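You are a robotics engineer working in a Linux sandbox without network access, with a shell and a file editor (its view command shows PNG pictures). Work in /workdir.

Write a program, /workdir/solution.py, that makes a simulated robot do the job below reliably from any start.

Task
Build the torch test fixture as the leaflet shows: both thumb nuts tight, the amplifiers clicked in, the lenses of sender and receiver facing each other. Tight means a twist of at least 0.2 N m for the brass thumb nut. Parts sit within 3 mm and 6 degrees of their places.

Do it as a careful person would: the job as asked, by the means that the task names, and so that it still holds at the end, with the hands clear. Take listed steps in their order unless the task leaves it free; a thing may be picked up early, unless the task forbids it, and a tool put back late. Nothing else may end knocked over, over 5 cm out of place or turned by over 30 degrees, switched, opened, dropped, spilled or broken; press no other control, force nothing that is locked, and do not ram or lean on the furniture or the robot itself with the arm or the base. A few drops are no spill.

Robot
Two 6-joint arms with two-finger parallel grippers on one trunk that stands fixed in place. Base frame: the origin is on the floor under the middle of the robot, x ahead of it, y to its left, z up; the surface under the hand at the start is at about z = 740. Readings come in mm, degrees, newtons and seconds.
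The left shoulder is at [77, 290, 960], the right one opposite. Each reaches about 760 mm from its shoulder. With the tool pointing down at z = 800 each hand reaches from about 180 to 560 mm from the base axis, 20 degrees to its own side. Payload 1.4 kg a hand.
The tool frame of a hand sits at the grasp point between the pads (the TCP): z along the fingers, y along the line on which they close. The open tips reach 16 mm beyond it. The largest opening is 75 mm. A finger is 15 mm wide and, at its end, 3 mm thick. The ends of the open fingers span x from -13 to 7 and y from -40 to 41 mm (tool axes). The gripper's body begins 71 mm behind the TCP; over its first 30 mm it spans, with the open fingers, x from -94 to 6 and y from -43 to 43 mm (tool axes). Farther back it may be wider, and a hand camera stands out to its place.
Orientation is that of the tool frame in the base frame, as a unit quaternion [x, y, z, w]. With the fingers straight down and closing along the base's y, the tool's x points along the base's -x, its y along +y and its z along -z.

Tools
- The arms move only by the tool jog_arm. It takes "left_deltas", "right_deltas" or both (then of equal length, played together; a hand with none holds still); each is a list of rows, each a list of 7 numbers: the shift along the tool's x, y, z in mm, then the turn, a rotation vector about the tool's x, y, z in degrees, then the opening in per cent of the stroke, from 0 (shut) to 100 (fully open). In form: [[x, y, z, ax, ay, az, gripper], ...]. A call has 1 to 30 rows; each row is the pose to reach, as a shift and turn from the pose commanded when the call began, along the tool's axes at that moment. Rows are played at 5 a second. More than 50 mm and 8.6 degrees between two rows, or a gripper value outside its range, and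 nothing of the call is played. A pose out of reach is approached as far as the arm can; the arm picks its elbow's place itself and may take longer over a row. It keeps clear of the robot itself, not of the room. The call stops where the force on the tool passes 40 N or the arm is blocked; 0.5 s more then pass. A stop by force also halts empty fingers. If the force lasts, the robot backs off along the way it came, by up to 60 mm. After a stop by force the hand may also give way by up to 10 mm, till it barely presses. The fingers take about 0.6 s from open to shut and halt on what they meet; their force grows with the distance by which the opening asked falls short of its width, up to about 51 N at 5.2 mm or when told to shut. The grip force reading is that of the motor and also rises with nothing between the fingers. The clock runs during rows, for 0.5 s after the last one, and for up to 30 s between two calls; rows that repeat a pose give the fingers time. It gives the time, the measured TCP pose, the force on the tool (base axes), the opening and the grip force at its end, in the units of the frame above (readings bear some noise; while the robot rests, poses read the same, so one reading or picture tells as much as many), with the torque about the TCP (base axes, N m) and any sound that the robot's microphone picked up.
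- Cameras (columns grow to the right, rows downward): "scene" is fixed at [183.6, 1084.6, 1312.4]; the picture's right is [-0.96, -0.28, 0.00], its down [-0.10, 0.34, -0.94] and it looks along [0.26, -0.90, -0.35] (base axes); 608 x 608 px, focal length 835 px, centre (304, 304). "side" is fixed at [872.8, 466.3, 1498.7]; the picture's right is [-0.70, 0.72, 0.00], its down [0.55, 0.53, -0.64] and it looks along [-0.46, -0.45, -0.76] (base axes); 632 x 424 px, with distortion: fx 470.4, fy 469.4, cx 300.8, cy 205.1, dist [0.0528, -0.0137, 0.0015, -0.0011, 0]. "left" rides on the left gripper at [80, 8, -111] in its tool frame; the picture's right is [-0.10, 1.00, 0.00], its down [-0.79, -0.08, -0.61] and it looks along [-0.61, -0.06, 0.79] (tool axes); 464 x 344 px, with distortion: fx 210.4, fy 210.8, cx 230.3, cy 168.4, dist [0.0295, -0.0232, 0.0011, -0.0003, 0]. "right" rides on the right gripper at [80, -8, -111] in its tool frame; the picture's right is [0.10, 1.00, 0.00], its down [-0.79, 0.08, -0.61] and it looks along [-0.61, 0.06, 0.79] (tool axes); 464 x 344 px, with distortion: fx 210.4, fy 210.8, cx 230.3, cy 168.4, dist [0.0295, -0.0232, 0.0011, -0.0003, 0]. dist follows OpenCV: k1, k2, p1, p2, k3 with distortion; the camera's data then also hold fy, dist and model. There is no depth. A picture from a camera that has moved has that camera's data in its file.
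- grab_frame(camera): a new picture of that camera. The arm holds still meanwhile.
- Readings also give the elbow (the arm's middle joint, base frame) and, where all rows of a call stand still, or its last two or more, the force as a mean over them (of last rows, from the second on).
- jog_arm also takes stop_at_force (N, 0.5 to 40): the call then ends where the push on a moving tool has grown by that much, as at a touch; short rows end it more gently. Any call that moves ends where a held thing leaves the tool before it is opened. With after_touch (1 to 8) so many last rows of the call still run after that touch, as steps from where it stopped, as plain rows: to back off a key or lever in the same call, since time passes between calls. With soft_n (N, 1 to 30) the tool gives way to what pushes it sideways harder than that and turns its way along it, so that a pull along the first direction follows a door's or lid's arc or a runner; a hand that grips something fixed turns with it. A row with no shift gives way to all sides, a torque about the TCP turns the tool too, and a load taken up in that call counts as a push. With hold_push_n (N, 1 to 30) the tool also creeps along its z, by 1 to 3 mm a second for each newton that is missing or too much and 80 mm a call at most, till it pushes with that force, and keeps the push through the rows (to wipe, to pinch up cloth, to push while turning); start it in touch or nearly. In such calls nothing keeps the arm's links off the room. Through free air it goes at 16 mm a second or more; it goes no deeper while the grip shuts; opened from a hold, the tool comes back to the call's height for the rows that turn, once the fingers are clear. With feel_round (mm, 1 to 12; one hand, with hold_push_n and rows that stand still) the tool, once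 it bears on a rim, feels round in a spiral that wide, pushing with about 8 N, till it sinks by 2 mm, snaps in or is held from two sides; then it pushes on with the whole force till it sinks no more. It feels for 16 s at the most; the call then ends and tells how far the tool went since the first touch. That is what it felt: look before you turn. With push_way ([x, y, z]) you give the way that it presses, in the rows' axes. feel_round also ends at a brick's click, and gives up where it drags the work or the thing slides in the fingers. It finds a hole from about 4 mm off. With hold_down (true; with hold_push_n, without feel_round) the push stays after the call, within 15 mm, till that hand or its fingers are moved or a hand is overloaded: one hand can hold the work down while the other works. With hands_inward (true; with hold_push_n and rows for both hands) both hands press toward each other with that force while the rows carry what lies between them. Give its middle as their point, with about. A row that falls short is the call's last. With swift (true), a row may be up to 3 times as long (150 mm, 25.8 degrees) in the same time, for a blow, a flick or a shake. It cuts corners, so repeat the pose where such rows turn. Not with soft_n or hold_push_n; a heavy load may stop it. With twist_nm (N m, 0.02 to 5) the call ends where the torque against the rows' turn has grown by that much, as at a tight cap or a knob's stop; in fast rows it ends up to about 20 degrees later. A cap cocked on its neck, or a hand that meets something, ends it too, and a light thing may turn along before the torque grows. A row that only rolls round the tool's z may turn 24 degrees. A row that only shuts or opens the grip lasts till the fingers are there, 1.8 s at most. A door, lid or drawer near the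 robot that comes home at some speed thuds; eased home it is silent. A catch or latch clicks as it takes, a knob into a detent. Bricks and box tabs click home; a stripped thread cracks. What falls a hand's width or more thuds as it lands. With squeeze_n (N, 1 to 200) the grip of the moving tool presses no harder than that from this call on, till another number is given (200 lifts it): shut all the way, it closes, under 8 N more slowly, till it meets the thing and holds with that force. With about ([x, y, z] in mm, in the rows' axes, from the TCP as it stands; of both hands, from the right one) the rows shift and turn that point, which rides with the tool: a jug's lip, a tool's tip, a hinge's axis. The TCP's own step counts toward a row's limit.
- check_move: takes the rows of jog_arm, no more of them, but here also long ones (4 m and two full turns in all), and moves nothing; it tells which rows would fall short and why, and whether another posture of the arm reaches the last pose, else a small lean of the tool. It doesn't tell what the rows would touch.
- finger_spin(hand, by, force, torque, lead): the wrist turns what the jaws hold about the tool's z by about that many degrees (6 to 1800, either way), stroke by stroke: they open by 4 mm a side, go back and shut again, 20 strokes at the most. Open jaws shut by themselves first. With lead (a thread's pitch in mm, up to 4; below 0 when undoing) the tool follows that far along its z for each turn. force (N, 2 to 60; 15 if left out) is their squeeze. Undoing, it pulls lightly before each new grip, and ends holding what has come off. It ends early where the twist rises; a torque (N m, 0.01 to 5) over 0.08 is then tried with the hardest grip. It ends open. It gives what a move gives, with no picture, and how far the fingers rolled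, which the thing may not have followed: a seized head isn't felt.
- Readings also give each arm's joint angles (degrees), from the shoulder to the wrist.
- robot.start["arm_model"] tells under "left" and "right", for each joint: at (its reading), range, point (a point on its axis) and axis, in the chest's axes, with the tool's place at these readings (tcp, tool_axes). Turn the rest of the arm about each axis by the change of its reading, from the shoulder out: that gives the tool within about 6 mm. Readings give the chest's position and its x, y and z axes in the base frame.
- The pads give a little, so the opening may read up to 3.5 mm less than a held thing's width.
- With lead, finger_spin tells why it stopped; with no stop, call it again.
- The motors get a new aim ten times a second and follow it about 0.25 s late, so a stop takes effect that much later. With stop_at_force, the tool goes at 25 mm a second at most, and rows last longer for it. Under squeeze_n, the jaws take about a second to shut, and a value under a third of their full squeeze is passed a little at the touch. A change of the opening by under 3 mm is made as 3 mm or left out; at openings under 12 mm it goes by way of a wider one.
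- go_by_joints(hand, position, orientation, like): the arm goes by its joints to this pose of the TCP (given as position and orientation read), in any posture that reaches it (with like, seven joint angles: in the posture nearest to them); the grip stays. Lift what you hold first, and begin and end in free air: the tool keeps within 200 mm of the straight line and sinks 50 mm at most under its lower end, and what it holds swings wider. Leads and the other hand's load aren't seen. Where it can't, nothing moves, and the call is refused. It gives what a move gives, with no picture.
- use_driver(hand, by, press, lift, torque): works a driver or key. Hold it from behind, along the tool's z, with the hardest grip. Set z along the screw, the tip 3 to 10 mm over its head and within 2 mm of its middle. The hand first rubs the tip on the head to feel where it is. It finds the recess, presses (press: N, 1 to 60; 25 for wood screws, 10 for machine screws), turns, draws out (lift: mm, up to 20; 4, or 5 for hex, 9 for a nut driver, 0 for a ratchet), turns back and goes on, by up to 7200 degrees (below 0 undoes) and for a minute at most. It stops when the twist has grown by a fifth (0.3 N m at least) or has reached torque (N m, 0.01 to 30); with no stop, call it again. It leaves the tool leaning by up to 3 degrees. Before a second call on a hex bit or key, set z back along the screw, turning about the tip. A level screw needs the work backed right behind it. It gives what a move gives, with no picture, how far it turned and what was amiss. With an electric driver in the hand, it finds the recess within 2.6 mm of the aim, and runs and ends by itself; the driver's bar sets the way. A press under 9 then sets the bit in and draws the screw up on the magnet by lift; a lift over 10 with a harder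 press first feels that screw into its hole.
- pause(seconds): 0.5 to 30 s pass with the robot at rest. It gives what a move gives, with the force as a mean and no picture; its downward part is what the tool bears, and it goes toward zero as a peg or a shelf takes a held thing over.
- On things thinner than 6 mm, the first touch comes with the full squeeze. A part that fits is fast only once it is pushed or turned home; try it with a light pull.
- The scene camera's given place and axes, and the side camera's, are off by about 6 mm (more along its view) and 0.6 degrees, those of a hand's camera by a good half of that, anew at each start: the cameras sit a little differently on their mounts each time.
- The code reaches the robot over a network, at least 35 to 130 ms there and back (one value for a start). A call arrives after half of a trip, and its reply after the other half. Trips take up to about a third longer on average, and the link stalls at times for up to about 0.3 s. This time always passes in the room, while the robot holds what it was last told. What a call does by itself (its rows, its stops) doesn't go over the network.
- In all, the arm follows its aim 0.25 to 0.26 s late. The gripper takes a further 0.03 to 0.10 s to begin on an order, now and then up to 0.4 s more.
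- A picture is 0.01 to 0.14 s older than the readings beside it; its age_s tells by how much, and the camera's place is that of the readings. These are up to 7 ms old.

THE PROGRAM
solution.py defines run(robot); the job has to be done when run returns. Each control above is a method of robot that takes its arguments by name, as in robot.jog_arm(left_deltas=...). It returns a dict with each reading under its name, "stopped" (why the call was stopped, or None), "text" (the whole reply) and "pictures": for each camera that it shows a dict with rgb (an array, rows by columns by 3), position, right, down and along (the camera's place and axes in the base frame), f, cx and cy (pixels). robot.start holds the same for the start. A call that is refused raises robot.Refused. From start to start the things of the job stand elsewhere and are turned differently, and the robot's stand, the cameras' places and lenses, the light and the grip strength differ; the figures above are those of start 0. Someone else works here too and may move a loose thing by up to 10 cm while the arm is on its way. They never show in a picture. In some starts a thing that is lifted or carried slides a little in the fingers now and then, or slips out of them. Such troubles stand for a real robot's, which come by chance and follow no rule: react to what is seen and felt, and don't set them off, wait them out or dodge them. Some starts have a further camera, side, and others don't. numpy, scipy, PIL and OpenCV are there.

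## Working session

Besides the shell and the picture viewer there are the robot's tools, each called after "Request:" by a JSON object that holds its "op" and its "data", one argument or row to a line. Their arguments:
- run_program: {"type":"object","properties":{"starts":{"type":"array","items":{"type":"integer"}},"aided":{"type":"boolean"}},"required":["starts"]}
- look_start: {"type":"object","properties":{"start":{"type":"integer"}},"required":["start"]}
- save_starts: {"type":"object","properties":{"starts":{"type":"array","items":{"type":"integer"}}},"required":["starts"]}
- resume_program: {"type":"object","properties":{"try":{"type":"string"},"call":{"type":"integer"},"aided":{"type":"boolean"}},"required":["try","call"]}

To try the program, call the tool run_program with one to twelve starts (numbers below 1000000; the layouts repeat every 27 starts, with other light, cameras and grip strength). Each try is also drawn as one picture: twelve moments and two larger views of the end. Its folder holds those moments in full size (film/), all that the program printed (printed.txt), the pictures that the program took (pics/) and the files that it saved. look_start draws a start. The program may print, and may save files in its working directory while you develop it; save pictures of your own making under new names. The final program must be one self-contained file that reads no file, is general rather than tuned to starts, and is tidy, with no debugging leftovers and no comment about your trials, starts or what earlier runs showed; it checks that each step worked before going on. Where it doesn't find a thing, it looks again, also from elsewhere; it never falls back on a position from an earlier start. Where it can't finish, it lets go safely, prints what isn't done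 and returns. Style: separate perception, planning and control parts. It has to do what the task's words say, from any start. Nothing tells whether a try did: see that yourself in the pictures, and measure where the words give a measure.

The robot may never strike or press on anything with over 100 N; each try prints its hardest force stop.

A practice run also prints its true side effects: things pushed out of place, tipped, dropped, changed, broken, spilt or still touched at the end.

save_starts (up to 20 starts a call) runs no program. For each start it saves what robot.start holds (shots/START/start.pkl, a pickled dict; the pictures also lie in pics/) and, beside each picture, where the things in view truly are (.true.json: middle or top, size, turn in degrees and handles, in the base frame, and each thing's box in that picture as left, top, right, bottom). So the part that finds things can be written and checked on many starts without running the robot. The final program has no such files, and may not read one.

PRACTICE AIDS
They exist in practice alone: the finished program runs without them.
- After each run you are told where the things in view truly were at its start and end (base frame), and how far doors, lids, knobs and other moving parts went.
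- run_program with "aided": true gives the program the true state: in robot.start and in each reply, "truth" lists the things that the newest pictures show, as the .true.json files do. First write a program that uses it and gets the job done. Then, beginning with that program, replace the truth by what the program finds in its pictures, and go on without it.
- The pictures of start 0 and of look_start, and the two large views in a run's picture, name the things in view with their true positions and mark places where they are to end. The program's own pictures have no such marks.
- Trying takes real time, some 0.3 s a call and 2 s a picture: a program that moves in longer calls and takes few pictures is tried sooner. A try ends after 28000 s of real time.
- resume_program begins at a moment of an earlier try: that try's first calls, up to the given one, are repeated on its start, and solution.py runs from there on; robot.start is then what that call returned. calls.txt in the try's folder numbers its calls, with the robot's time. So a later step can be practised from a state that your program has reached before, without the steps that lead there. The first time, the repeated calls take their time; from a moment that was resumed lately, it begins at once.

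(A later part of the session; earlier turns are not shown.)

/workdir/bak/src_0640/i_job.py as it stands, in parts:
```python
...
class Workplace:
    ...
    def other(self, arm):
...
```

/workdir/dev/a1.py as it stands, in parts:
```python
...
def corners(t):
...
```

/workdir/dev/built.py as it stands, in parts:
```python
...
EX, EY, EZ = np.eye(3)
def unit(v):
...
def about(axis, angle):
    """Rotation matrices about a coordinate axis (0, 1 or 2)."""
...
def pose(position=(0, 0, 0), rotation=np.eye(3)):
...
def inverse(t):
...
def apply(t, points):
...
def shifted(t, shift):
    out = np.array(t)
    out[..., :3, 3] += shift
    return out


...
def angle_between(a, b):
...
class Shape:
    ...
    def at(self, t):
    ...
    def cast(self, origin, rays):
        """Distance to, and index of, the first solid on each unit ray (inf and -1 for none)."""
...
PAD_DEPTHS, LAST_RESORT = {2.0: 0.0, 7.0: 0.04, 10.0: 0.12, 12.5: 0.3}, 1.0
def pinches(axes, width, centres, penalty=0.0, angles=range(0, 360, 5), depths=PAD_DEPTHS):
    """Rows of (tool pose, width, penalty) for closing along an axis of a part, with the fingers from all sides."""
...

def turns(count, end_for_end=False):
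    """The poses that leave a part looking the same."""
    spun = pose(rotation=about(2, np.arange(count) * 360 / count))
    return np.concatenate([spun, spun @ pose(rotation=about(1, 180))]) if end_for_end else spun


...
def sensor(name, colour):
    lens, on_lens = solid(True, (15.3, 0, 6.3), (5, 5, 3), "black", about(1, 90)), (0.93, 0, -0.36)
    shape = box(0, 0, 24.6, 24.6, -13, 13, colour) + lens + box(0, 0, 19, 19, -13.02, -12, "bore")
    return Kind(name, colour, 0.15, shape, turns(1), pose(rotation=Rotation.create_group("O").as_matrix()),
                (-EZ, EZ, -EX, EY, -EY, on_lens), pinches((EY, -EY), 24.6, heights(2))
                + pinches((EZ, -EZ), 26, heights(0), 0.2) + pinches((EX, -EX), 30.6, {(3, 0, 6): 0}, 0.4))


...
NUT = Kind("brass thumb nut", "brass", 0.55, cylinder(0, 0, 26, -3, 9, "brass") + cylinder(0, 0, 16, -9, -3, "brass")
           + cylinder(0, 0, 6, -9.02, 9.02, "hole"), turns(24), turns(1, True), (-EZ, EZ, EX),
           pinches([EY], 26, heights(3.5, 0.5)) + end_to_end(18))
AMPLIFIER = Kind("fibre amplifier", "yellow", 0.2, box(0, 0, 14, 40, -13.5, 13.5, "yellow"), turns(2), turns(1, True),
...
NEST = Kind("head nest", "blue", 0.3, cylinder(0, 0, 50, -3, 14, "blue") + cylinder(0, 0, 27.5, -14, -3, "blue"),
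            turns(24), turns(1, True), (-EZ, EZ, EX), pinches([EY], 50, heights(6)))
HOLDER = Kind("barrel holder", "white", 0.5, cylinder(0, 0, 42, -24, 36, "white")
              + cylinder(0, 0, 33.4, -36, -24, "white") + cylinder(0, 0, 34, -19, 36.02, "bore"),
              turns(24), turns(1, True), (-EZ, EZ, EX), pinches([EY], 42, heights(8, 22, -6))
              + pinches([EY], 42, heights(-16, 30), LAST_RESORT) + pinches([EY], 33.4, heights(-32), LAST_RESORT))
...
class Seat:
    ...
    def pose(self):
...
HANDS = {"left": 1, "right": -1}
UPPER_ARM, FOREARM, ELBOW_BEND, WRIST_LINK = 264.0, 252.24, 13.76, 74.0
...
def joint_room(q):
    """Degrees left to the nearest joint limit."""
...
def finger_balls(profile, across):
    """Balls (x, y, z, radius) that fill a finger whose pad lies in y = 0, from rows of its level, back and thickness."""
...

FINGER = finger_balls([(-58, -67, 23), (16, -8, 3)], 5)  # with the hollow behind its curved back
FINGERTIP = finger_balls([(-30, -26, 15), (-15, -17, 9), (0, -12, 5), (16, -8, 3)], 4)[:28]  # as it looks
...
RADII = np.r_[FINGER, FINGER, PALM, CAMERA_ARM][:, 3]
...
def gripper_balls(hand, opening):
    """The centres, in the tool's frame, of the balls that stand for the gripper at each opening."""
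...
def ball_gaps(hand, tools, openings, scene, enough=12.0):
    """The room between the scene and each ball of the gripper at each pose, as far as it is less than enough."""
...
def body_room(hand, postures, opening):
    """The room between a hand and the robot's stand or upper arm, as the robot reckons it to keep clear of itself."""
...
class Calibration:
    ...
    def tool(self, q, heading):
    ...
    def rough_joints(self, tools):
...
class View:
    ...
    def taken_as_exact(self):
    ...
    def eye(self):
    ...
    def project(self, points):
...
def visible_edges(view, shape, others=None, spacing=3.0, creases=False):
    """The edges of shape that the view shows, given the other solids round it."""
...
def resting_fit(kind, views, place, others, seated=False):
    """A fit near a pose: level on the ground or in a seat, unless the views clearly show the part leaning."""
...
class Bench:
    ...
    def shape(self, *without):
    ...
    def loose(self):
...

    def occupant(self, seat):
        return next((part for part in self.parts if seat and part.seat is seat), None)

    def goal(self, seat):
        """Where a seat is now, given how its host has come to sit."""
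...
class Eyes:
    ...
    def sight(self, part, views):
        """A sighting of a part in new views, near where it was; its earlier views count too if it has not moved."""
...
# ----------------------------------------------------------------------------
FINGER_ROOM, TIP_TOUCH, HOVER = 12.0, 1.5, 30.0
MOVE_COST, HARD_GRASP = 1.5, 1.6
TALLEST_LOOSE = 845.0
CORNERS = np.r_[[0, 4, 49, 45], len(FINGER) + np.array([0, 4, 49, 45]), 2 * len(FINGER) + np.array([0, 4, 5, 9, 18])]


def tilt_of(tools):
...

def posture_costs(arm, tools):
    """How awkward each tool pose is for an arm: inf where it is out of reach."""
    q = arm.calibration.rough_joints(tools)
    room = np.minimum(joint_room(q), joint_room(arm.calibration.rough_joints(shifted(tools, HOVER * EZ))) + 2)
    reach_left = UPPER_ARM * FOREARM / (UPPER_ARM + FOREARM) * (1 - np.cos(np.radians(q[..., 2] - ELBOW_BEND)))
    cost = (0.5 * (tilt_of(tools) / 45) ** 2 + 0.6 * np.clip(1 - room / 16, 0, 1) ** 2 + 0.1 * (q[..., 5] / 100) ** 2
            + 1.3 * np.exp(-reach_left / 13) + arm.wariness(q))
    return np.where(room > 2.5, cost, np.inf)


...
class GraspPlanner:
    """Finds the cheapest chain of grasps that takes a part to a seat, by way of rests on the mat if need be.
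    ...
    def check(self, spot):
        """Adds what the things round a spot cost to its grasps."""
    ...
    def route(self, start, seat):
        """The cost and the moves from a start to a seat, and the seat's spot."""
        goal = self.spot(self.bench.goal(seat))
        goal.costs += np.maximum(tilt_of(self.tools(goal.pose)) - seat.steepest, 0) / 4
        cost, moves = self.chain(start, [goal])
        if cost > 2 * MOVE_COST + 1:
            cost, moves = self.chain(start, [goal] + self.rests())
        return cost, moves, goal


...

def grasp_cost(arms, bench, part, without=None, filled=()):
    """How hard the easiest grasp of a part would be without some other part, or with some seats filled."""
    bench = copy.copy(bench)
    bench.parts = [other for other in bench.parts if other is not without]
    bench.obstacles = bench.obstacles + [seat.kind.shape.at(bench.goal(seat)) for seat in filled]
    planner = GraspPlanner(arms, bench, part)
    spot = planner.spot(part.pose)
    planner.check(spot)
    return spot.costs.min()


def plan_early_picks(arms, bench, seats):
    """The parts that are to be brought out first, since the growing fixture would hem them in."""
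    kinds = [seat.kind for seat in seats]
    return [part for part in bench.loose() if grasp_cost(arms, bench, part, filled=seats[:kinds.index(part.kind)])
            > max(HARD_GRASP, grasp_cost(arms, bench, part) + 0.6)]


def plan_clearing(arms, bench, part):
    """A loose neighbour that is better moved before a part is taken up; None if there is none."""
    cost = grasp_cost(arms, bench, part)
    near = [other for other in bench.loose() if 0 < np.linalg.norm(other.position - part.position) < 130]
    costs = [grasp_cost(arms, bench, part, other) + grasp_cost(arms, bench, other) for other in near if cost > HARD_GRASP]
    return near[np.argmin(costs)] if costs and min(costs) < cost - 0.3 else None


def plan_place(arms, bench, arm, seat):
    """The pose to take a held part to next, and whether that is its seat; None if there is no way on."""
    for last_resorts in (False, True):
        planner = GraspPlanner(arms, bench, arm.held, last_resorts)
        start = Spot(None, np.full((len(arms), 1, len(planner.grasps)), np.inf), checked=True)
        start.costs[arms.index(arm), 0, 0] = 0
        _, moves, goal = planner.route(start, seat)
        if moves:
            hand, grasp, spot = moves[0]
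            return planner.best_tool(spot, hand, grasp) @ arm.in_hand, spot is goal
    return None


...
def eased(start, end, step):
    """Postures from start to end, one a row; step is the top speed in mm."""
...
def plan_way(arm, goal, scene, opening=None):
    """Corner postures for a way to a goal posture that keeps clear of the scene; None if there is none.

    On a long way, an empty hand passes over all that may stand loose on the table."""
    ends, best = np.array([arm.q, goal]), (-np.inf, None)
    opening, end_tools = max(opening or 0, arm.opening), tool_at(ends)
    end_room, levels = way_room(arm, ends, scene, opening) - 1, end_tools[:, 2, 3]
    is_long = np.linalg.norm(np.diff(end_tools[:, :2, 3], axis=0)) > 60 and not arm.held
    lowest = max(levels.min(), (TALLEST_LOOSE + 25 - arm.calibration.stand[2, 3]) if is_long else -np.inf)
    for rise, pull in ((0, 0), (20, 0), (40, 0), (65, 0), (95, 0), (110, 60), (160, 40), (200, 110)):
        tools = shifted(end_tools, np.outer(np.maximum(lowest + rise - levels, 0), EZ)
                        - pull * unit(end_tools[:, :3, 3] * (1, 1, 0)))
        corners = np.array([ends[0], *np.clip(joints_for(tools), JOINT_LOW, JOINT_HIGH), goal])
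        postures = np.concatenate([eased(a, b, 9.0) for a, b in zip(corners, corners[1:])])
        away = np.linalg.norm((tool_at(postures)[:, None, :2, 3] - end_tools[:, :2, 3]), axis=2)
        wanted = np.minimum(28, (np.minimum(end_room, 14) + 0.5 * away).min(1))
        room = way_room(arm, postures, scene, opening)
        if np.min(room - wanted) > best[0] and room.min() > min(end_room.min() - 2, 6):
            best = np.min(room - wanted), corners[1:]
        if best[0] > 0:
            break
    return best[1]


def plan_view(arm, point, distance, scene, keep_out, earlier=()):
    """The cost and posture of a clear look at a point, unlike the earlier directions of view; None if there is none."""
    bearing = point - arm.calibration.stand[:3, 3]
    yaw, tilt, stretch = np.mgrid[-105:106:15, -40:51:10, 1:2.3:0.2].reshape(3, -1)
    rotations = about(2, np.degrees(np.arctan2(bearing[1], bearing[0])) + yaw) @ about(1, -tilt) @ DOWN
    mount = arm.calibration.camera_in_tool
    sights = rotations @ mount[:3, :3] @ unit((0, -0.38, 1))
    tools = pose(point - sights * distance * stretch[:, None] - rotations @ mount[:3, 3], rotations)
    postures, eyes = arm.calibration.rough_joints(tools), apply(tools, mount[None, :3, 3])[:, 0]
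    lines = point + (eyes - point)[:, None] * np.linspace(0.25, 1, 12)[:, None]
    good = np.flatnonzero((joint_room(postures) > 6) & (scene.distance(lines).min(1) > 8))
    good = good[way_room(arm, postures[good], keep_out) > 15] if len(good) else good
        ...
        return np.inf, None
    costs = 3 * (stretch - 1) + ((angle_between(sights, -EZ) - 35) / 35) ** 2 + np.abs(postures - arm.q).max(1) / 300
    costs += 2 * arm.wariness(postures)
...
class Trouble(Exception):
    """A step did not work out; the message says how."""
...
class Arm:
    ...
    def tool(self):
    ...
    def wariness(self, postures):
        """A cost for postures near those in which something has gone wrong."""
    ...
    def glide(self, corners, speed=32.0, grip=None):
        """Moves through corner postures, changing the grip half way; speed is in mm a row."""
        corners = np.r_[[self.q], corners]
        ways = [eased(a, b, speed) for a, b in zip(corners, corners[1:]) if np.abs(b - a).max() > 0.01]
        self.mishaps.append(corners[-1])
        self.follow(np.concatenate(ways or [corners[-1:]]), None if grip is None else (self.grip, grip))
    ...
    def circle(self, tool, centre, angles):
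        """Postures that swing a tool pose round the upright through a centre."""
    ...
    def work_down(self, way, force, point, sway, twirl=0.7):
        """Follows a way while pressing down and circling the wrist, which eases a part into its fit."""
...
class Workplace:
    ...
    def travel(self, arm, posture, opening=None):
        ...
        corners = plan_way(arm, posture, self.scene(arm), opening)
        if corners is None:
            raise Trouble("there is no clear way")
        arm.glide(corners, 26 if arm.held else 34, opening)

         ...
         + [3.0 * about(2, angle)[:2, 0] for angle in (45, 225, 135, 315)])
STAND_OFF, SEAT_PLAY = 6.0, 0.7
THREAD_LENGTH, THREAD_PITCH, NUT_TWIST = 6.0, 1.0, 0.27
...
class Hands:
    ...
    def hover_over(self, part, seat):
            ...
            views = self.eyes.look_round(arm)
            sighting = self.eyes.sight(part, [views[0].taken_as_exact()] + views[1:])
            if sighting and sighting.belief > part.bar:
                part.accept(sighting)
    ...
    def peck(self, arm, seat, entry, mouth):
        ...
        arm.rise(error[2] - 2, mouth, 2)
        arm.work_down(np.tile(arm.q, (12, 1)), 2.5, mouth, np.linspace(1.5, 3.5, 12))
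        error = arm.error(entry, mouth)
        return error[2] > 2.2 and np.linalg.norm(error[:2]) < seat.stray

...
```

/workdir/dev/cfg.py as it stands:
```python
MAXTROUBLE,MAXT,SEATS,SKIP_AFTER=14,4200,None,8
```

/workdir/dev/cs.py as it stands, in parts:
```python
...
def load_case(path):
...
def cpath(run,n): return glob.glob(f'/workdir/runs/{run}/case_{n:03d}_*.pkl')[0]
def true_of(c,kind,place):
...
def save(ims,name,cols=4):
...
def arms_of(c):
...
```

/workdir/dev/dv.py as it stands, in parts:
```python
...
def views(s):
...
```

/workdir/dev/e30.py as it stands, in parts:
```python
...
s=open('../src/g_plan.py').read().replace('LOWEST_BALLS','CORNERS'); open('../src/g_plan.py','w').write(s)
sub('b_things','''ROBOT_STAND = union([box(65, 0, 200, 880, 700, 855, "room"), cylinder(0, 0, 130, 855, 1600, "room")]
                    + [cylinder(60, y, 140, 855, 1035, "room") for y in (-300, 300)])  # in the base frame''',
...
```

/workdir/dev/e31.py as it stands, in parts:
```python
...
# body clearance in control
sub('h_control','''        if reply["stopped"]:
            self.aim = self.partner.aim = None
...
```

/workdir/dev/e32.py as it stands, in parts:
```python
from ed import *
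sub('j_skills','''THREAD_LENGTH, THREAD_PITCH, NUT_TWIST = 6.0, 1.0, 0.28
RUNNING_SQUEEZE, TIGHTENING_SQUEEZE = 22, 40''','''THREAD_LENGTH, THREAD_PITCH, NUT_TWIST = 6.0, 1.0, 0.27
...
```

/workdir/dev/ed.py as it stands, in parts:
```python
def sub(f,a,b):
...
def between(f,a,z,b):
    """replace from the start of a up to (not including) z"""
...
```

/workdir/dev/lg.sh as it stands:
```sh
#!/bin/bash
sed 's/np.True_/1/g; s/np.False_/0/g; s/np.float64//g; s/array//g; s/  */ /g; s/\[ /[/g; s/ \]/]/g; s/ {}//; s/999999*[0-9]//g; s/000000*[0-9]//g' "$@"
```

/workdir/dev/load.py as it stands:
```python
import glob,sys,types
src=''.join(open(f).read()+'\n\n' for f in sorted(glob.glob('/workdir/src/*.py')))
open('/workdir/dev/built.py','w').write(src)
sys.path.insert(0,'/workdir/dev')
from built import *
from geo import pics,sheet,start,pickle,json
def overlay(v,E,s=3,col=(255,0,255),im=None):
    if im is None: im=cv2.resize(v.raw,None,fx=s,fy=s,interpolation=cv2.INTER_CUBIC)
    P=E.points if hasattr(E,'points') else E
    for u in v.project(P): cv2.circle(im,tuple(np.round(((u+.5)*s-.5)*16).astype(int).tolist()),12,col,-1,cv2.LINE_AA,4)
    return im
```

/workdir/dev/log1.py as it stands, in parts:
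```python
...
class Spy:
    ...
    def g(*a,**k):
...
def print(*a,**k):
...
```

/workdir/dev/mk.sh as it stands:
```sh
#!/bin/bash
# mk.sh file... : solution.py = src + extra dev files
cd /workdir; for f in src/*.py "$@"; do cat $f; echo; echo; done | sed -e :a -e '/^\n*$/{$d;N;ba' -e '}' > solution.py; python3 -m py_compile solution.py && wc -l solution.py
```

View /workdir/v/t7.png

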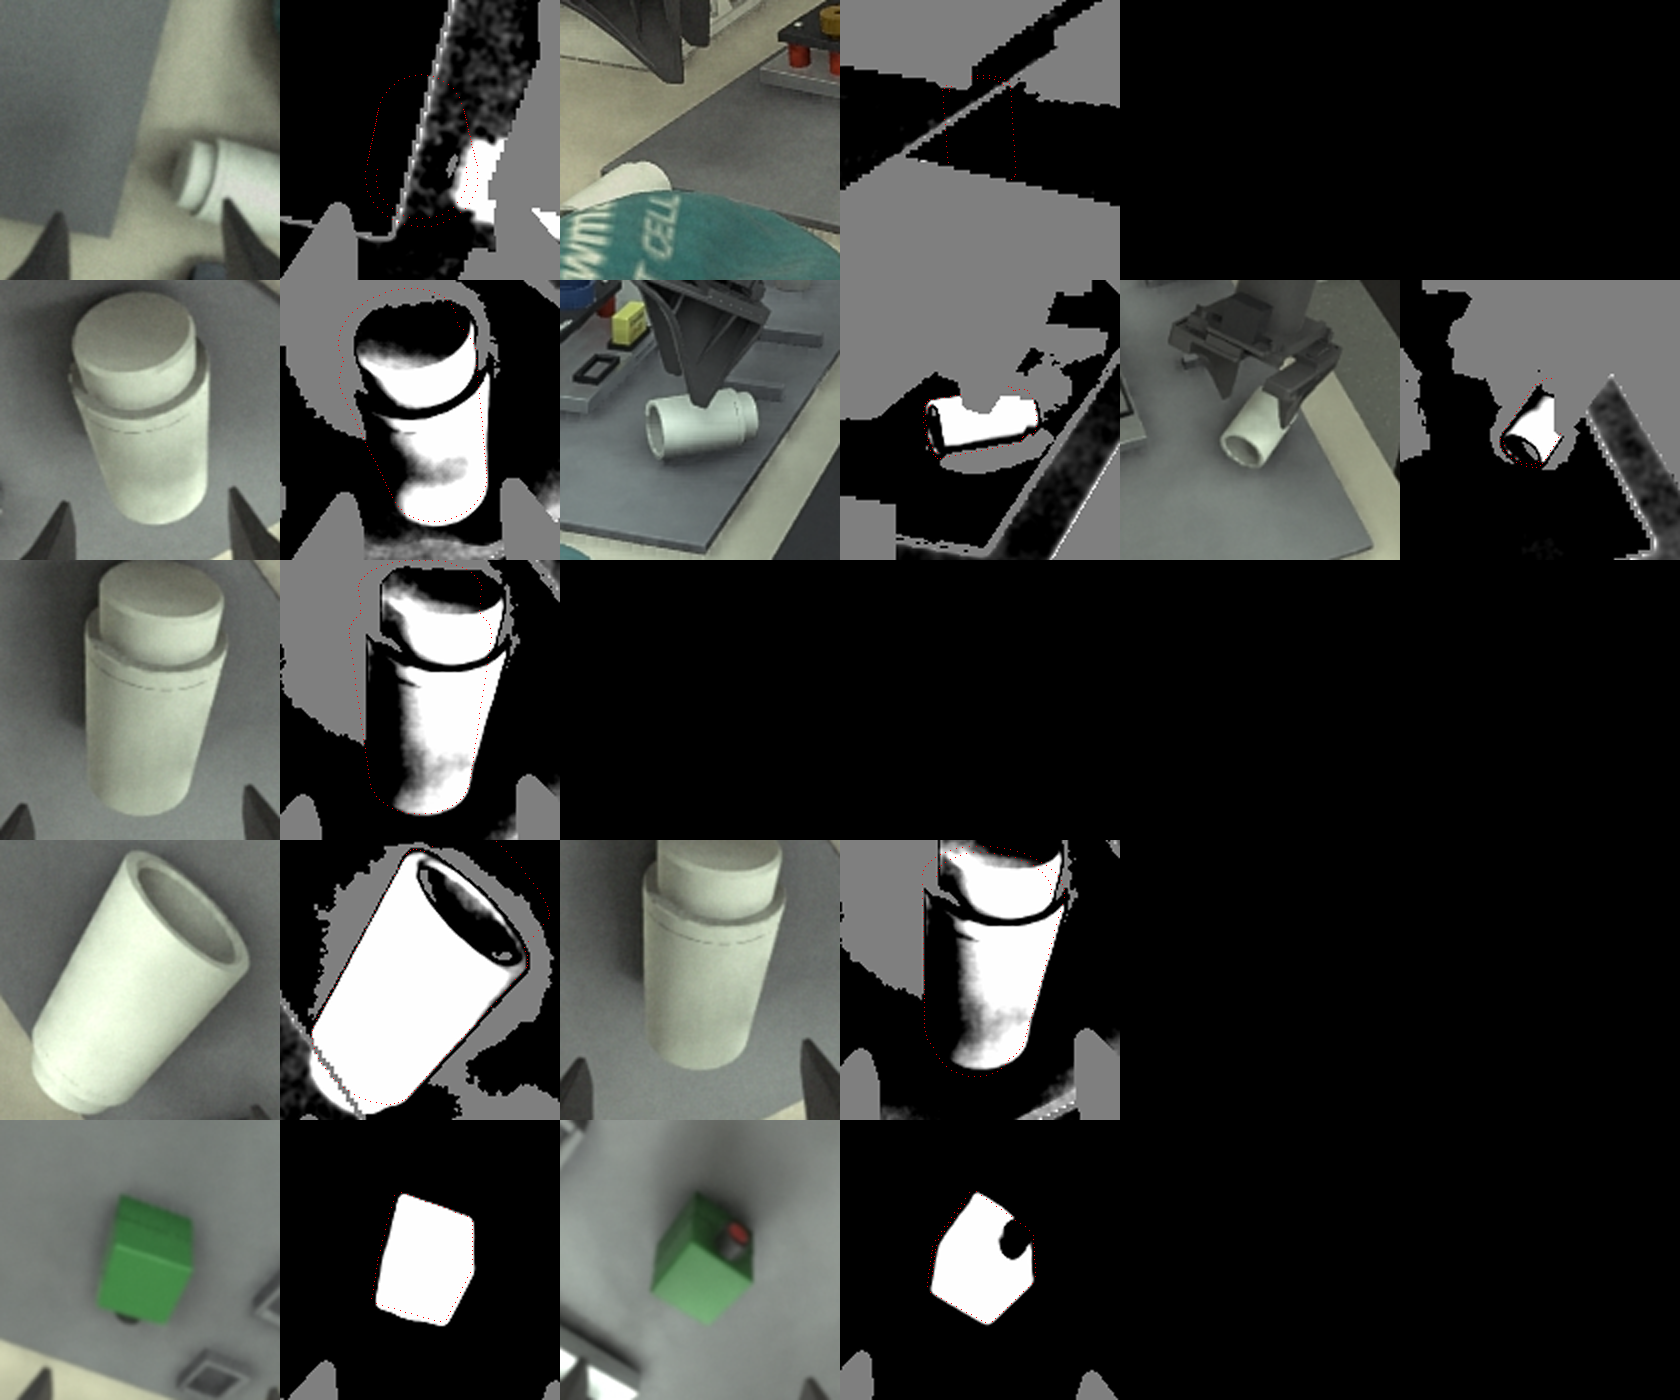

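```bash
cd /workdir/dev && export OMP_NUM_THREADS=1 && cat > l1.py <<'E'
from cs import *
ims=[]
for run,n in (('031_start213',106),('031_start213',114),('031_start213',115),('031_start213',118),('031_start213',122)):
    c=load_case(cpath(run,n)); p=c['part']; P=c['result']; o=c['bench'].shape(p)
    if n==106:
        R=[P@l for l in p.kind.look_alikes]; d=[(np.linalg.norm(true_of(c,p.kind,r)[0])+angle_between(r[:3,2],EZ)/10) for r in R]; P=R[np.argmin(d)]
        for Q in (c['result'],P):
            f=resting_fit(p.kind,c['views'],Q,o); print(f.seen,f.expected,f.merit)
        P=f.pose
    for v in c['views']:
        if v.camera in HANDS:
            s=7;h=30; u=v.project(P[:3,3]); x0,y0=np.clip(u-h,0,[v.width-2*h,v.height-2*h]).astype(int)
            im=cv2.resize(v.raw[y0:y0+2*h,x0:x0+2*h],None,fx=s,fy=s,interpolation=cv2.INTER_CUBIC)
            for q in visible_edges(v,p.kind.shape.at(P),o,1.5).points: cv2.circle(im,tuple(((v.project(q)-(x0,y0)+.5)*s).astype(int).tolist()),1,(255,255,255),-1)
            ims.append(im)
save(ims,'t7.png',3)
for n in range(1,69):
    c=pickle.load(open(cpath('031_start193',n),'rb')); t=[t for t in c['truth'] if t['name']=='barrel holder']; 
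    k=t and (t[0]['centre'],t[0]['tilt'])
    if n==1 or k!=last: print(n,cpath('031_start193',n)[-16:],c['t'],k)
    last=k
E
python3 l1.py
```

```text
74.81598711260307 154 36.31598711260307
75.93314789470514 163 35.183147894705144
1 e_001_survey.pkl 114.2 ([458.0, 399.0, 784.0], 0)
4 04_held_buff.pkl 189.6 ([480.0, 462.0, 761.0], 90)
```

View /workdir/v/t7.png

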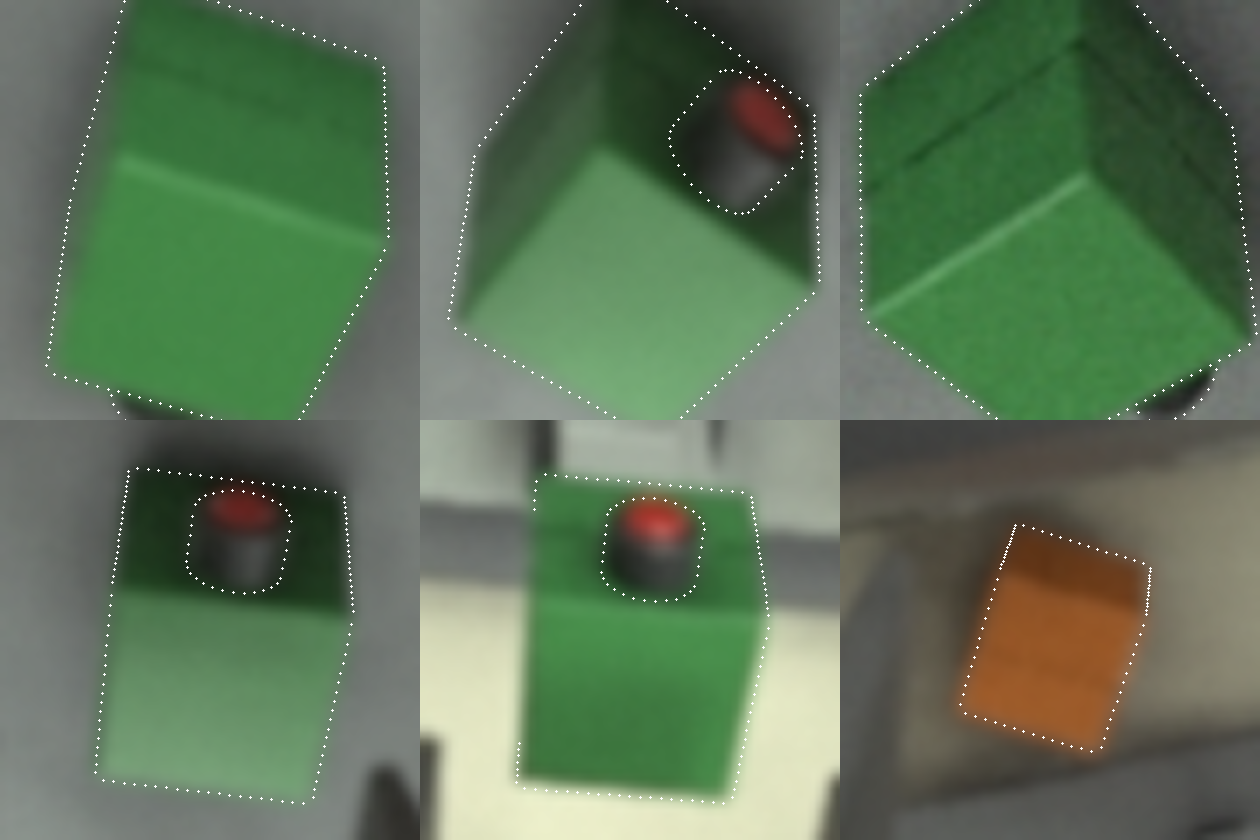

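```bash
cd /workdir/dev && export OMP_NUM_THREADS=1 && cat > l2.py <<'E'
from cs import *
c=load_case(cpath('031_start193',3)); A={a.hand:a for a in arms_of(c)}
h=[p for p in c['bench'].parts if p.kind is HOLDER][0]; sh=h.kind.shape.at(h.pose); print(h.position)
for m in pickle.load(open('/workdir/runs/031_start193/moves.pkl','rb')):
    if 'q1' in m and m['t']<195:
        a=A[m['hand']]; Q=np.r_[[m['q0']],m['aims'],[m['q1']]]; g=ball_gaps(a.hand,a.calibration.tool(Q,0),np.full(len(Q),50),sh,60.).min(1)
        if g.min()<40: print(m['call'],m['t'],m['by'][-3:],g.round())
for n in (2,3,4,5):
    c=pickle.load(open(cpath('031_start193',n),'rb')); print(n,c['t'],[(t['centre'],t['tilt']) for t in c['truth'] if t['name']=='barrel holder'])
E
python3 l2.py; ./lg.sh ../runs/031_start193/log.txt | sed -n 20,32p | cut -c1-150; grep -n "def skin" -A22 ../src/a_geometry.py; grep -n "def cast" -A8 ../src/a_geometry.py;  grep -n "def distance" -A8 ../src/a_geometry.py
```

```text
[ -1.6 289.4 784. ]
68 148.2 ['face', 'travel', 'follow'] [60. 60. 60. 60. 60. 60. 60. 60. 60. 60. 60. 60. 60. 60. 58. 48. 46. 30. 19. 17. 26. 25.]
72 154.9 ['hover_over', 'travel', 'follow'] [24. 35. 33. 53. 60. 51. 44. 39. 40. 42. 51. 60. 60. 60. 59. 26. 20. 30. 34. 35. 33.]
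78 179.3 ['ci', 'close_in', 'trim'] [34. 37. 37. 34. 34. 36. 36. 34. 34. 36. 36. 35. 36.]
79 182.8 ['close_in', 'reach', 'follow'] [36. 29. 21. 16. 13. 13. 14. 17. 18.]
80 184.8 ['ci', 'close_in', 'relax'] [18. 18. 18.]
82 186.7 ['pick', 'withdraw', 'follow'] [19. 25. 32. 37. 36. 35. 31. 32.]
85 189.6 ['carry', 'travel', 'follow'] [32. 44. 60. 60. 60. 60. 60. 60. 60. 60. 60. 60. 60. 60. 60. 60. 60. 60. 60. 60. 60. 60. 60. 60.]
2 154.9 [([458.0, 399.0, 784.0], 0)]
3 179.3 [([458.0, 399.0, 784.0], 0)]
4 189.6 [([480.0, 462.0, 761.0], 90)]
5 196.9 [([480.0, 462.0, 761.0], 90)]
 hold ([-1.6 289 784] 1.74 80.19 TRUE[-0.4 -0.4 -0.0] t0/0 y114)
 post ([-71.0 -271 781] 1.65 99 TRUE[0.0 0.5 -0.0] t0/0 y11)
 post ([-171 -212 781] 2.08 99 TRUE[0.4 0.3 0.0] t0/0 y161)
SET UP 154.9 (scene side) | wall 344 cpu 72 rob 92 pic 17/20
== buff [-1.0 -35.0] t 155 call 72 | wall 352 cpu 75 rob 92 pic 17/20
 sight#3 buff Lss b 1.56 sh 0.64 lead 99 moved [0.4 -0.0 -0.0] 0 TRUE[0.1 -0.4 0.0] t0/0 y-117
 pick left [-95.1 250 758] cost 1.83 tilt 0 w 16 
 at grasp [1.8 -0.4 1.1] [-0.1 0.0 -0.3] n 3
 held#4 1 [0.3 -0.1 0.2 0.0 -0.1 -0.0] TRUE[0.3 -0.1 0.1] t1/1 y-116
 holding 14.7 None
 held#5 1 [0.3 -0.1 -0.3 0.0 -0.5 -0.0] TRUE[0.0 0.3 0.4] t1/2 y-129
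 carried True to [-1.0 -35.0 772] tilt 1 over 11.62
 peck 1 trim [-0.4 1.1 0.2] 3 down 792.56 end [-0.6 0.4 8.0 0.1 0.6 -0.3] sag [-0.3 0.0 0.0] c 96
158:    def skin(self, rings=3):
159-        """Points on rings round each solid."""
160-        angle = np.radians(np.arange(0, 360, 45))
161-        circle = np.c_[np.cos(angle), np.sin(angle)]
162-        points = []
163-        for curved, axes, centre, half in zip(self.round, self.axes, self.centre, self.half):
164-            grid = np.array(list(itertools.product(*(np.linspace(-1, 1, 3 + int(h / 16) // 2 * 2) for h in half[:2]))))
165-            ring = circle if curved else grid[np.abs(grid).max(1) == 1]
166-            local = [np.c_[ring, np.full(len(ring), z)] for z in np.linspace(-1, 1, rings)]
167-            points.append(np.concatenate(local) * half @ axes.T + centre)
168-        return np.concatenate(points)
169-
170-    def outline(self, eye, spacing, creases=False):
171-        """Points, tangents and solid indices along all that could be an edge when seen from eye.
172-
173-        The spacing is an angle in radians; creases are the edges between two faces that both show."""
174-        points, tangents, owners = [], [], []
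175-        for i, (curved, axes, centre, half) in enumerate(zip(self.round, self.axes, self.centre, self.half)):
176-            local_eye = (eye - centre) @ axes
177-            step = spacing * max(np.linalg.norm(local_eye), 100.0)
178-            p, t = (rim_lines if curved else box_lines)(half, local_eye, step, np.logical_or if creases else np.logical_xor)
179-            points.append(p @ axes.T + centre)
180-            tangents.append(t @ axes.T)
115:    def cast(self, origin, rays):
116-        """Distance to, and index of, the first solid on each unit ray (inf and -1 for none)."""
117-        offset = self.centre - origin
118-        miss = np.sum(offset ** 2, 1) - (rays @ offset.T) ** 2
119-        ray, solid = np.nonzero(miss < np.sum(self.half ** 2, 1))
120-        o = -np.einsum("mi,mij->mj", offset, self.axes)[solid]
121-        d = np.einsum("ni,nij->nj", rays[ray], self.axes[solid])
122-        d[np.abs(d) < 1e-9] = 1e-9
123-        half = self.half[solid]
137:    def distance(self, points, limit=60.0):
138-        """Signed distance from each point to the shape, up to a limit."""
139-        flat = np.ascontiguousarray(points.reshape(-1, 3).T, np.float32)
140-        best = np.full(flat.shape[1], limit, np.float32)
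141-        reach = np.einsum("nij,nj->ni", np.abs(self.axes), self.half) + limit
142-        low, high = np.float32(self.centre - reach), np.float32(self.centre + reach)
143-        for i in np.flatnonzero(np.all((low < flat.max(1, initial=-1e9)) & (high > flat.min(1, initial=1e9)), 1)):
144-            near = np.flatnonzero(np.all((flat > low[i, :, None]) & (flat < high[i, :, None]), 0))
145-            out = np.abs(self.axes[i].T @ (flat[:, near] - self.centre[i, :, None]))
```

```bash
cd /workdir/dev && export OMP_NUM_THREADS=1 && cat > l3.py <<'E'
from cs import *
c=load_case(cpath('031_start193',3)); A={a.hand:a for a in arms_of(c)}
h=[p for p in c['bench'].parts if p.kind is HOLDER][0]; sh=h.kind.shape.at(h.pose)
M=[m for m in pickle.load(open('/workdir/runs/031_start193/moves.pkl','rb')) if m['call']==79][0]
a=A['left']; T=M['tool1']; g=ball_gaps('left',T[None],np.array([28]),sh,60.)[0]; i=g.argmin(); print(g[i],gripper_balls('left',28)[i],RADII[i],M['q1'],T, 'holder top in tool',apply(inverse(T),h.position+36*EZ))
ims=[]
c4=load_case(cpath('031_start193',4)); c5=load_case(cpath('031_start193',5))
for v in c['views']+c4['views']+c5['views'][1:]:
    u=v.project(h.position+20*EZ); hh=110; x0,y0=np.clip(u-hh,0,[v.width-2*hh,v.height-2*hh]).astype(int)
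    ims.append(cv2.resize(v.raw[y0:y0+2*hh,x0:x0+2*hh],None,fx=2,fy=2,interpolation=cv2.INTER_CUBIC))
save(ims,'t7.png',3)
E
python3 l3.py
```

```text
15.36954116821289 [-55.5  25.5 -58. ] 11.5 [ 13.4  31.3 114.9  30.1   3.2   1.4] [[ -1.   -0.2  -0.  -94.7]
 [ -0.2   1.    0.  250.8]
 [  0.    0.   -1.  773.9]
 [  0.    0.    0.    1. ]] holder top in tool [-99.6  15.7 -46.3]
```

View /workdir/v/t7.png

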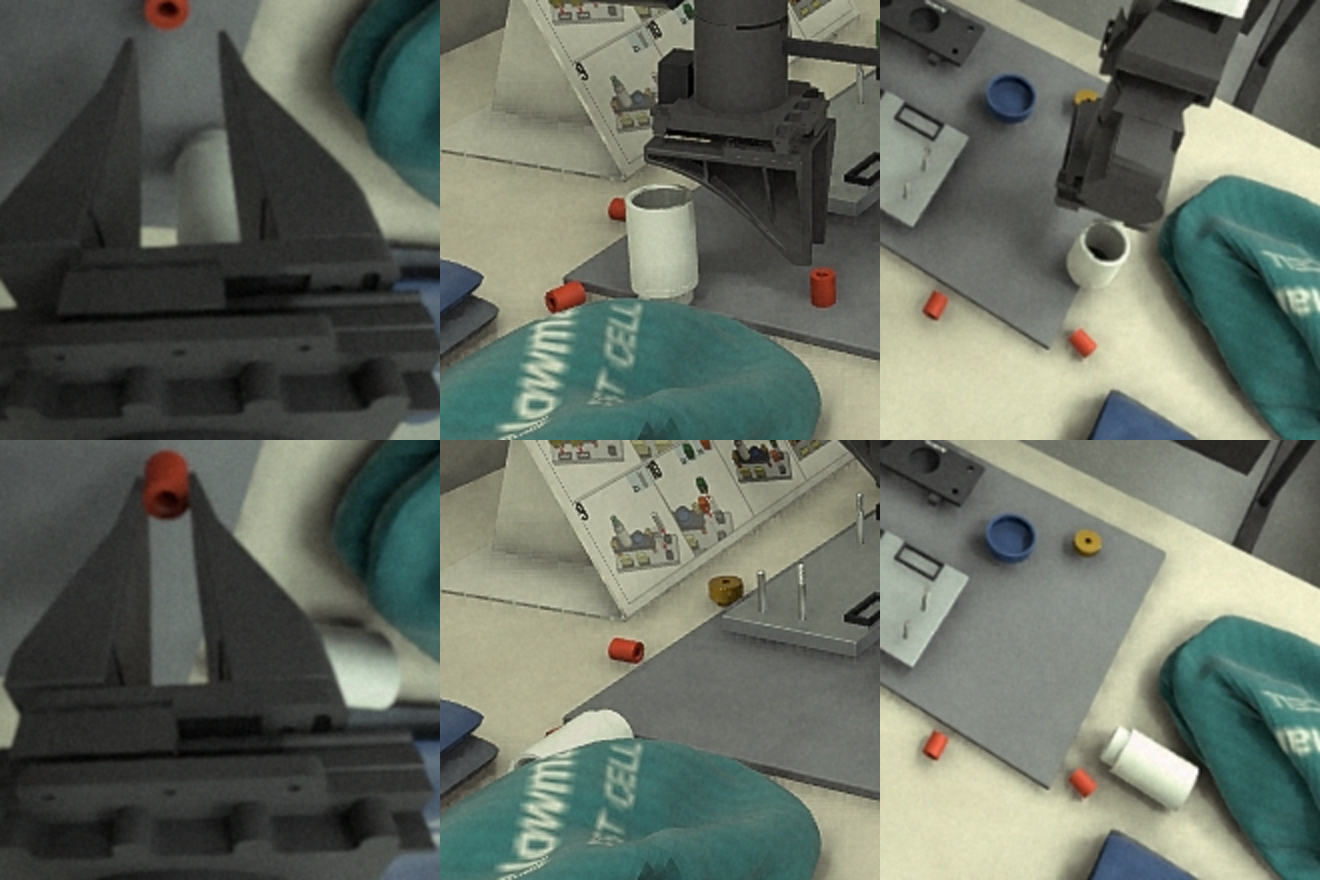

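```bash
cd /workdir/dev && export OMP_NUM_THREADS=1 && cat > e1.py <<'E'
from ed import *
sub('a_geometry','''    out = np.array(t)
    out[..., :3, 3] += shift
    return out
''','''    return pose(t[..., :3, 3] + shift, t[..., :3, :3])
''')
# finger model
sub('c_arm','finger_balls([(-58, -67, 23), (16, -8, 3)], 5)','finger_balls([(-58, -86, 23), (16, -8, 3)], 6)')
sub('g_plan','CORNERS = np.r_[[0, 4, 49, 45], len(FINGER) + np.array([0, 4, 49, 45]), 2 * len(FINGER) + np.array([0, 4, 5, 9, 18])]',
 'CORNERS = np.r_[[0, 5, 54, 59], len(FINGER) + np.array([0, 5, 54, 59]), 2 * len(FINGER) + np.array([0, 4, 5, 9, 18])]')
# slow near the body
sub('h_control','''        ways = [eased(a, b, speed) for a, b in zip(corners, corners[1:]) if np.abs(b - a).max() > 0.01]
''','''        ways = [eased(a, b, min(speed, max(body_room(self.hand, eased(a, b, 12), self.opening).min() * 1.1, 10)))
                for a, b in zip(corners, corners[1:]) if np.abs(b - a).max() > 0.01]
''')
sub('h_control','''"""Moves through corner postures, changing the grip half way; speed is in mm a row."""''','''"""Moves through corner postures, changing the grip half way; speed is in mm a row, and less near the robot."""''')
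sub('i_workplace','''        if corners is None:
            raise Trouble("there is no clear way")''','''        if corners is None:
            arm.mishaps.append(posture)
            raise Trouble("there is no clear way")''')
sub('g_plan','''    for rise, pull in ((0, 0), (20, 0), (40, 0), (65, 0), (95, 0), (110, 60), (160, 40), (200, 110)):
        tools = shifted(end_tools, np.outer(np.maximum(lowest + rise - levels, 0), EZ)
                        - pull * unit(end_tools[:, :3, 3] * (1, 1, 0)))
''','''    outward = end_tools[:, :3, 3] * (1, 1, 0)
    for rise, pull in DETOURS:
        pulls = np.clip(np.linalg.norm(outward, axis=1, keepdims=True) - 240, 0, pull)
        tools = shifted(end_tools, np.outer(np.maximum(lowest + rise - levels, 0), EZ) - pulls * unit(outward))
''')
sub('g_plan','''TALLEST_LOOSE = 845.0
''','''TALLEST_LOOSE = 845.0
DETOURS = ((0, 0), (20, 0), (40, 0), (65, 0), (95, 0), (110, 60), (20, 90), (160, 40), (200, 110), (50, 180),
           (0, 260), (130, 260))  # how far a way rises, and how far it draws in toward the arm's foot
''')
# reach at the entry
sub('g_plan','''def posture_costs(arm, tools):''','''def stretch(q):
    """How nearly the elbow is straight, from 0 to 1; a stretched arm is hard to steer."""
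    reach_left = UPPER_ARM * FOREARM / (UPPER_ARM + FOREARM) * (1 - np.cos(np.radians(q[..., 2] - ELBOW_BEND)))
    return np.exp(-reach_left / 13)


def posture_costs(arm, tools):''')
sub('g_plan','''    reach_left = UPPER_ARM * FOREARM / (UPPER_ARM + FOREARM) * (1 - np.cos(np.radians(q[..., 2] - ELBOW_BEND)))
    cost = (0.5''','''    cost = (0.5''')
sub('g_plan','1.3 * np.exp(-reach_left / 13) + arm.wariness(q))','1.3 * stretch(q) + arm.wariness(q))')
sub('g_plan','''        goal.costs += np.maximum(tilt_of(self.tools(goal.pose)) - seat.steepest, 0) / 4
''','''        entries = self.tools(shifted(goal.pose, (seat.travel + STAND_OFF) * EZ))
        for costs, arm in zip(goal.costs, self.arms):
            q = arm.calibration.rough_joints(entries)
            costs += np.where(joint_room(q) > 2.5, 2 * stretch(q), np.inf)
            costs += np.maximum(tilt_of(entries) - seat.steepest, 0) / 4
''')
sub('g_plan','FINGER_ROOM, TIP_TOUCH, HOVER = 12.0, 1.5, 30.0','FINGER_ROOM, TIP_TOUCH, HOVER, STAND_OFF = 12.0, 1.5, 30.0, 6.0')
sub('j_skills','STAND_OFF, SEAT_PLAY = 6.0, 0.7','SEAT_PLAY = 0.7')
sub('g_plan','yaw, tilt, stretch = np.mgrid','yaw, tilt, farther = np.mgrid')
sub('g_plan','distance * stretch[:, None]','distance * farther[:, None]')
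sub('g_plan','costs = 3 * (stretch - 1)','costs = 3 * (farther - 1)')
# clearing
between('g_plan','def grasp_cost(','def plan_early_picks','''def grasp_cost(arms, bench, part, without=(), filled=()):
    """How hard the easiest grasp of a part would be without some other parts, or with some seats filled."""
    bench = copy.copy(bench)
    bench.parts = [other for other in bench.parts if other not in without]
    bench.obstacles = bench.obstacles + [seat.kind.shape.at(bench.goal(seat)) for seat in filled]
    planner = GraspPlanner(arms, bench, part, last_resorts=True)
    spot = planner.spot(part.pose)
    planner.check(spot)
    return np.min(spot.costs + (planner.penalties >= LAST_RESORT))


''')
between('g_plan','def plan_clearing(','def plan_place','''def plan_clearing(arms, bench, part):
    """The first of the loose neighbours that are better moved before a part is taken up; None if there is none."""
    cost = grasp_cost(arms, bench, part)
    efforts = {other: grasp_cost(arms, bench, other) for other in bench.loose()
               if cost > HARD_GRASP and 0 < np.linalg.norm(other.position - part.position) < 130}
    for count in (1, 2, 3):
        groups = list(itertools.combinations(sorted(efforts, key=efforts.get), count))
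        costs = [grasp_cost(arms, bench, part, group) + efforts[group[0]] + 0.3 * count for group in groups]
        if costs and min(costs) < cost:
            return groups[np.argmin(costs)][0]
    return None


''')
# second rub
sub('j_skills','''        arm.work_down(np.tile(arm.q, (12, 1)), 2.5, mouth, np.linspace(1.5, 3.5, 12))
        error = arm.error(entry, mouth)
''','''        for force in (2.5, 4.5):
            arm.work_down(np.tile(arm.q, (12, 1)), force, mouth, np.linspace(1.5, 3.5, 12))
            error = arm.error(entry, mouth)
            if not 0.7 < error[2] <= 2.2:
                break
''')
# blind hover
sub('j_skills','''            sighting = self.eyes.sight(part, [views[0].taken_as_exact()] + views[1:])
            if sighting and sighting.belief > part.bar:''','''            sighting = self.eyes.sight(part, [views[0].taken_as_exact()] + views[1:])
            if sighting and sighting.belief > part.bar and not self.bench.hides(part, views[0].eye):''')
sub('f_eyes','''    def occupant(self, seat):''','''    def hides(self, part, eye):
        """Whether other things hide most of a part from an eye."""
        offsets = apply(part.pose, 0.7 * part.kind.skin) - eye
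        return np.mean(self.shape(part).cast(eye, unit(offsets))[0] < np.linalg.norm(offsets, axis=1)) > 0.75

    def occupant(self, seat):''')
# look-alikes
sub('b_things','''def turns(count, end_for_end=False):''','''def flips(level):
    """The poses that put a part end for end: about its middle, and about that of its thickest stretch."""
    return pose([(0, 0, 0), (0, 0, 2 * level)], about(1, 180))


def turns(count, end_for_end=False):''')
sub('b_things','turns(24), turns(1, True), (-EZ, EZ, EX),\n           pinches([EY], 26','turns(24), flips(3), (-EZ, EZ, EX),\n           pinches([EY], 26')
sub('b_things','turns(24), turns(1, True), (-EZ, EZ, EX), pinches([EY], 50','turns(24), flips(5.5), (-EZ, EZ, EX), pinches([EY], 50')
sub('b_things','turns(24), turns(1, True), (-EZ, EZ, EX), pinches([EY], 42','turns(24), flips(6), (-EZ, EZ, EX), pinches([EY], 42')
sub('b_things','(15.3, 0, 6.3), (5, 5, 3)','(15.3, 0, 6.3), (4.3, 4.3, 3)')
E
cat ed.py; python3 e1.py && cd .. && dev/mk.sh dev/log1.py dev/cfg.py; cat dev/det.py; cat dev/vj.py
```

```text
def sub(f,a,b):
    f='/workdir/'+(f if '/' in f else 'src/'+f+'.py'); s=open(f).read(); assert s.count(a)==1,(f,s.count(a),a[:80]); open(f,'w').write(s.replace(a,b))
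def between(f,a,z,b):
    """replace from the start of a up to (not including) z"""
    f='/workdir/'+(f if '/' in f else 'src/'+f+'.py'); s=open(f).read(); assert s.count(a)==1,(f,s.count(a),a[:80]); i=s.index(a); j=len(s) if z is None else s.index(z,i+1); open(f,'w').write(s[:i]+b+s[j:])
2807 solution.py
from sv import *
import time,types,sys
nm=lambda k:k.name.split()[-1][:4]
def work(l):
    t0=time.time(); c=survey(l); B=Bench(); B.obstacles=c['bench'].obstacles
    Eyes.take_stock(types.SimpleNamespace(bench=B),c['views'])
    o=f'{l:2d}'; used=set()
    for t in c['truth']:
        p0=np.array(t['centre'])-c['F']; m=[p for p in B.parts if p.kind.name==t['name'] and not p.lost and p not in used and np.linalg.norm(p.position-p0)<12]
        if not m: o+=f" MISS {t['name'].split()[-1]}{p0.round()}T{t['tilt']}"; continue
        p=m[0]; used.add(p); tilt=angle_between(p.pose[:3,2],EZ); dt=abs(tilt-t['tilt']); dt=min(dt,abs(180-tilt-t['tilt'])) if p.kind in(BUFFER,POST) else dt
        if p.belief<SURE_BELIEF or dt>12: o+=f" {nm(p.kind)}(b{p.belief:.2f} l{p.lead:.0f}{f' T{tilt:.0f}/%d'%t['tilt'] if dt>12 else ''})"
    for p in B.parts:
        if not p.lost and p not in used: o+=f' FALSE {nm(p.kind)}{p.position.round()}b{p.belief:.2f}'
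    pickle.dump([(p.kind.name,p.pose,p.lost,p.belief) for p in B.parts],open(f'/workdir/dev/det_{l}.pkl','wb'))
    return o+f' t={time.time()-t0:.0f}'
if __name__=='__main__':
    import multiprocessing as mp
    print('\n'.join(mp.Pool(2).map(work,[int(a) for a in sys.argv[1:]] or range(27),1)))
from sv import *
import time,os,sys
nm=lambda k:k.name.split()[-1][:4]
MANUAL={}
def stock(l):
    """bench after set-up with wrong or lost parts put at their true poses"""
    run=RUNS[l]; f=glob.glob(f'/workdir/runs/{run}/case_*_stock.pkl')
    if not f:
        n=int(re.search(r'#(\d+)',open(f'/workdir/runs/{run}/log.txt').read().split('SET UP')[1])[1]); f=[cpath(run,n)]
    c=load_case(f[0]); B=c['bench']; T=p1.truth(l); pl=[t for t in T if t['name']=='nest plate'][0]['centre']; F=np.array([pl[0]+150,pl[1],0.])
    B.obstacles[0]=ROBOT_STAND.at(c['arms'][0]['cal']['first_stand']@pose(-foot('left')))
    fake=p1.fake(l)[1].parts; used=set()
    for p in B.parts:
        m=[q for q in fake if q.kind is p.kind and not p.lost and np.linalg.norm(q.position-p.position)<9 and q not in used]
        p.ok=bool(m); used|=set(m[:1]); p.t=m[0].t if m else None
    for p in B.parts:
        if not p.ok:
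            q=[q for q in fake if q.kind is p.kind and q not in used][0]; used.add(q); p.pose,p.lost,p.t=q.pose,False,q.t
            if (l,nm(p.kind)) in MANUAL: p.pose=pose(p.position,MANUAL[l,nm(p.kind)])
    return arms_of(c),B
def why(arms,B,p,seat):
    def ok(parts,obst=None):
        C=copy.copy(B); C.parts=parts
        if obst is not None: C.obstacles=obst
        return plan_pick(arms,C,p,seat)
    if ok([q for q in B.parts if q.seat or q is p]): return 'loose'
    if ok([p]): return 'seated'
    if ok([p],B.obstacles[:1]): return 'leaflet'
    return 'stand' if ok([p],[]) else 'reach'
def work(l):
    arms,B=stock(l); o=f'{l:2d} '; t0=time.time()
    def aside(p):
        pl=plan_pick(arms,B,p,[s for s in leaflet_steps() if s.kind is p.kind][0]); a=pl.arm
        a.held=p; a.in_hand=inverse(pl.tool)@nudged(p.pose,np.r_[np.zeros(5),pl.skew]); a.opening=pl.width-1; r=plan_rest(B,a); a.held=None
        if r is None: return 'NOREST'
        p.pose=r; return ''
    for p in plan_early_picks(arms,B,leaflet_steps()): o+=f' EARLY-{nm(p.kind)}{p.position[:2].round()}'+aside(p)
    for seat in leaflet_steps():
        k=seat.kind; R=[(plan_pick(arms,B,p,seat),p) for p in B.parts if p.kind is k and not p.seat]
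        pl,p=min(R,key=lambda r:r[0].cost if r[0] else 99)
        nb=plan_clearing(arms,B,p)
        if nb: o+=f' CLEAR-{nm(nb.kind)}'+aside(nb); pl=plan_pick(arms,B,p,seat)
        g=grasp_cost(arms,B,p); o+=f' g{g:.1f}'*int(g>1.6)
        if pl is None: o+=f" [{nm(k)} FAIL {why(arms,B,p,seat)} T{p.t['tilt']} {p.position[:2].round()}{'' if p.ok else ' fake'}]"
        else:
            n=0; c0=pl.cost; w0=pl.width; o+=f" SKEW{pl.skew}"*bool(pl.skew)
            while pl and n<4:
                a=pl.arm; a.held=p; a.in_hand=inverse(pl.tool)@nudged(p.pose,np.r_[np.zeros(5),pl.skew]); a.opening=pl.width-1; r=plan_place(arms,B,a,seat); a.held=None; n+=1
                if r is None: o+=f' [{nm(k)} noplace]'; break
                p.pose=r[0]
                if r[1]: o+=f" {nm(k)[:2]}{n if n>1 else ''}{f'(c{c0:.0f}w{w0:.0f})' if c0>5.5 else ''}:{tilt_of(r[0]@inverse(a.in_hand)):.0f}"; break
                pl=plan_pick(arms,B,p,seat)
            else: o+=f' [{nm(k)} loop]'
        p.pose=seat.pose; p.seat=seat
        if k is NUT: r=plan_stroke(arms,B,p); o+=f'/{r[2]:.0f}' if r else '/NONE'
    return o+f' t={time.time()-t0:.0f}'
if __name__=='__main__':
    import multiprocessing as mp
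    print('\n'.join(mp.Pool(2).map(work,[int(a) for a in sys.argv[1:]] or range(27),1)))
```

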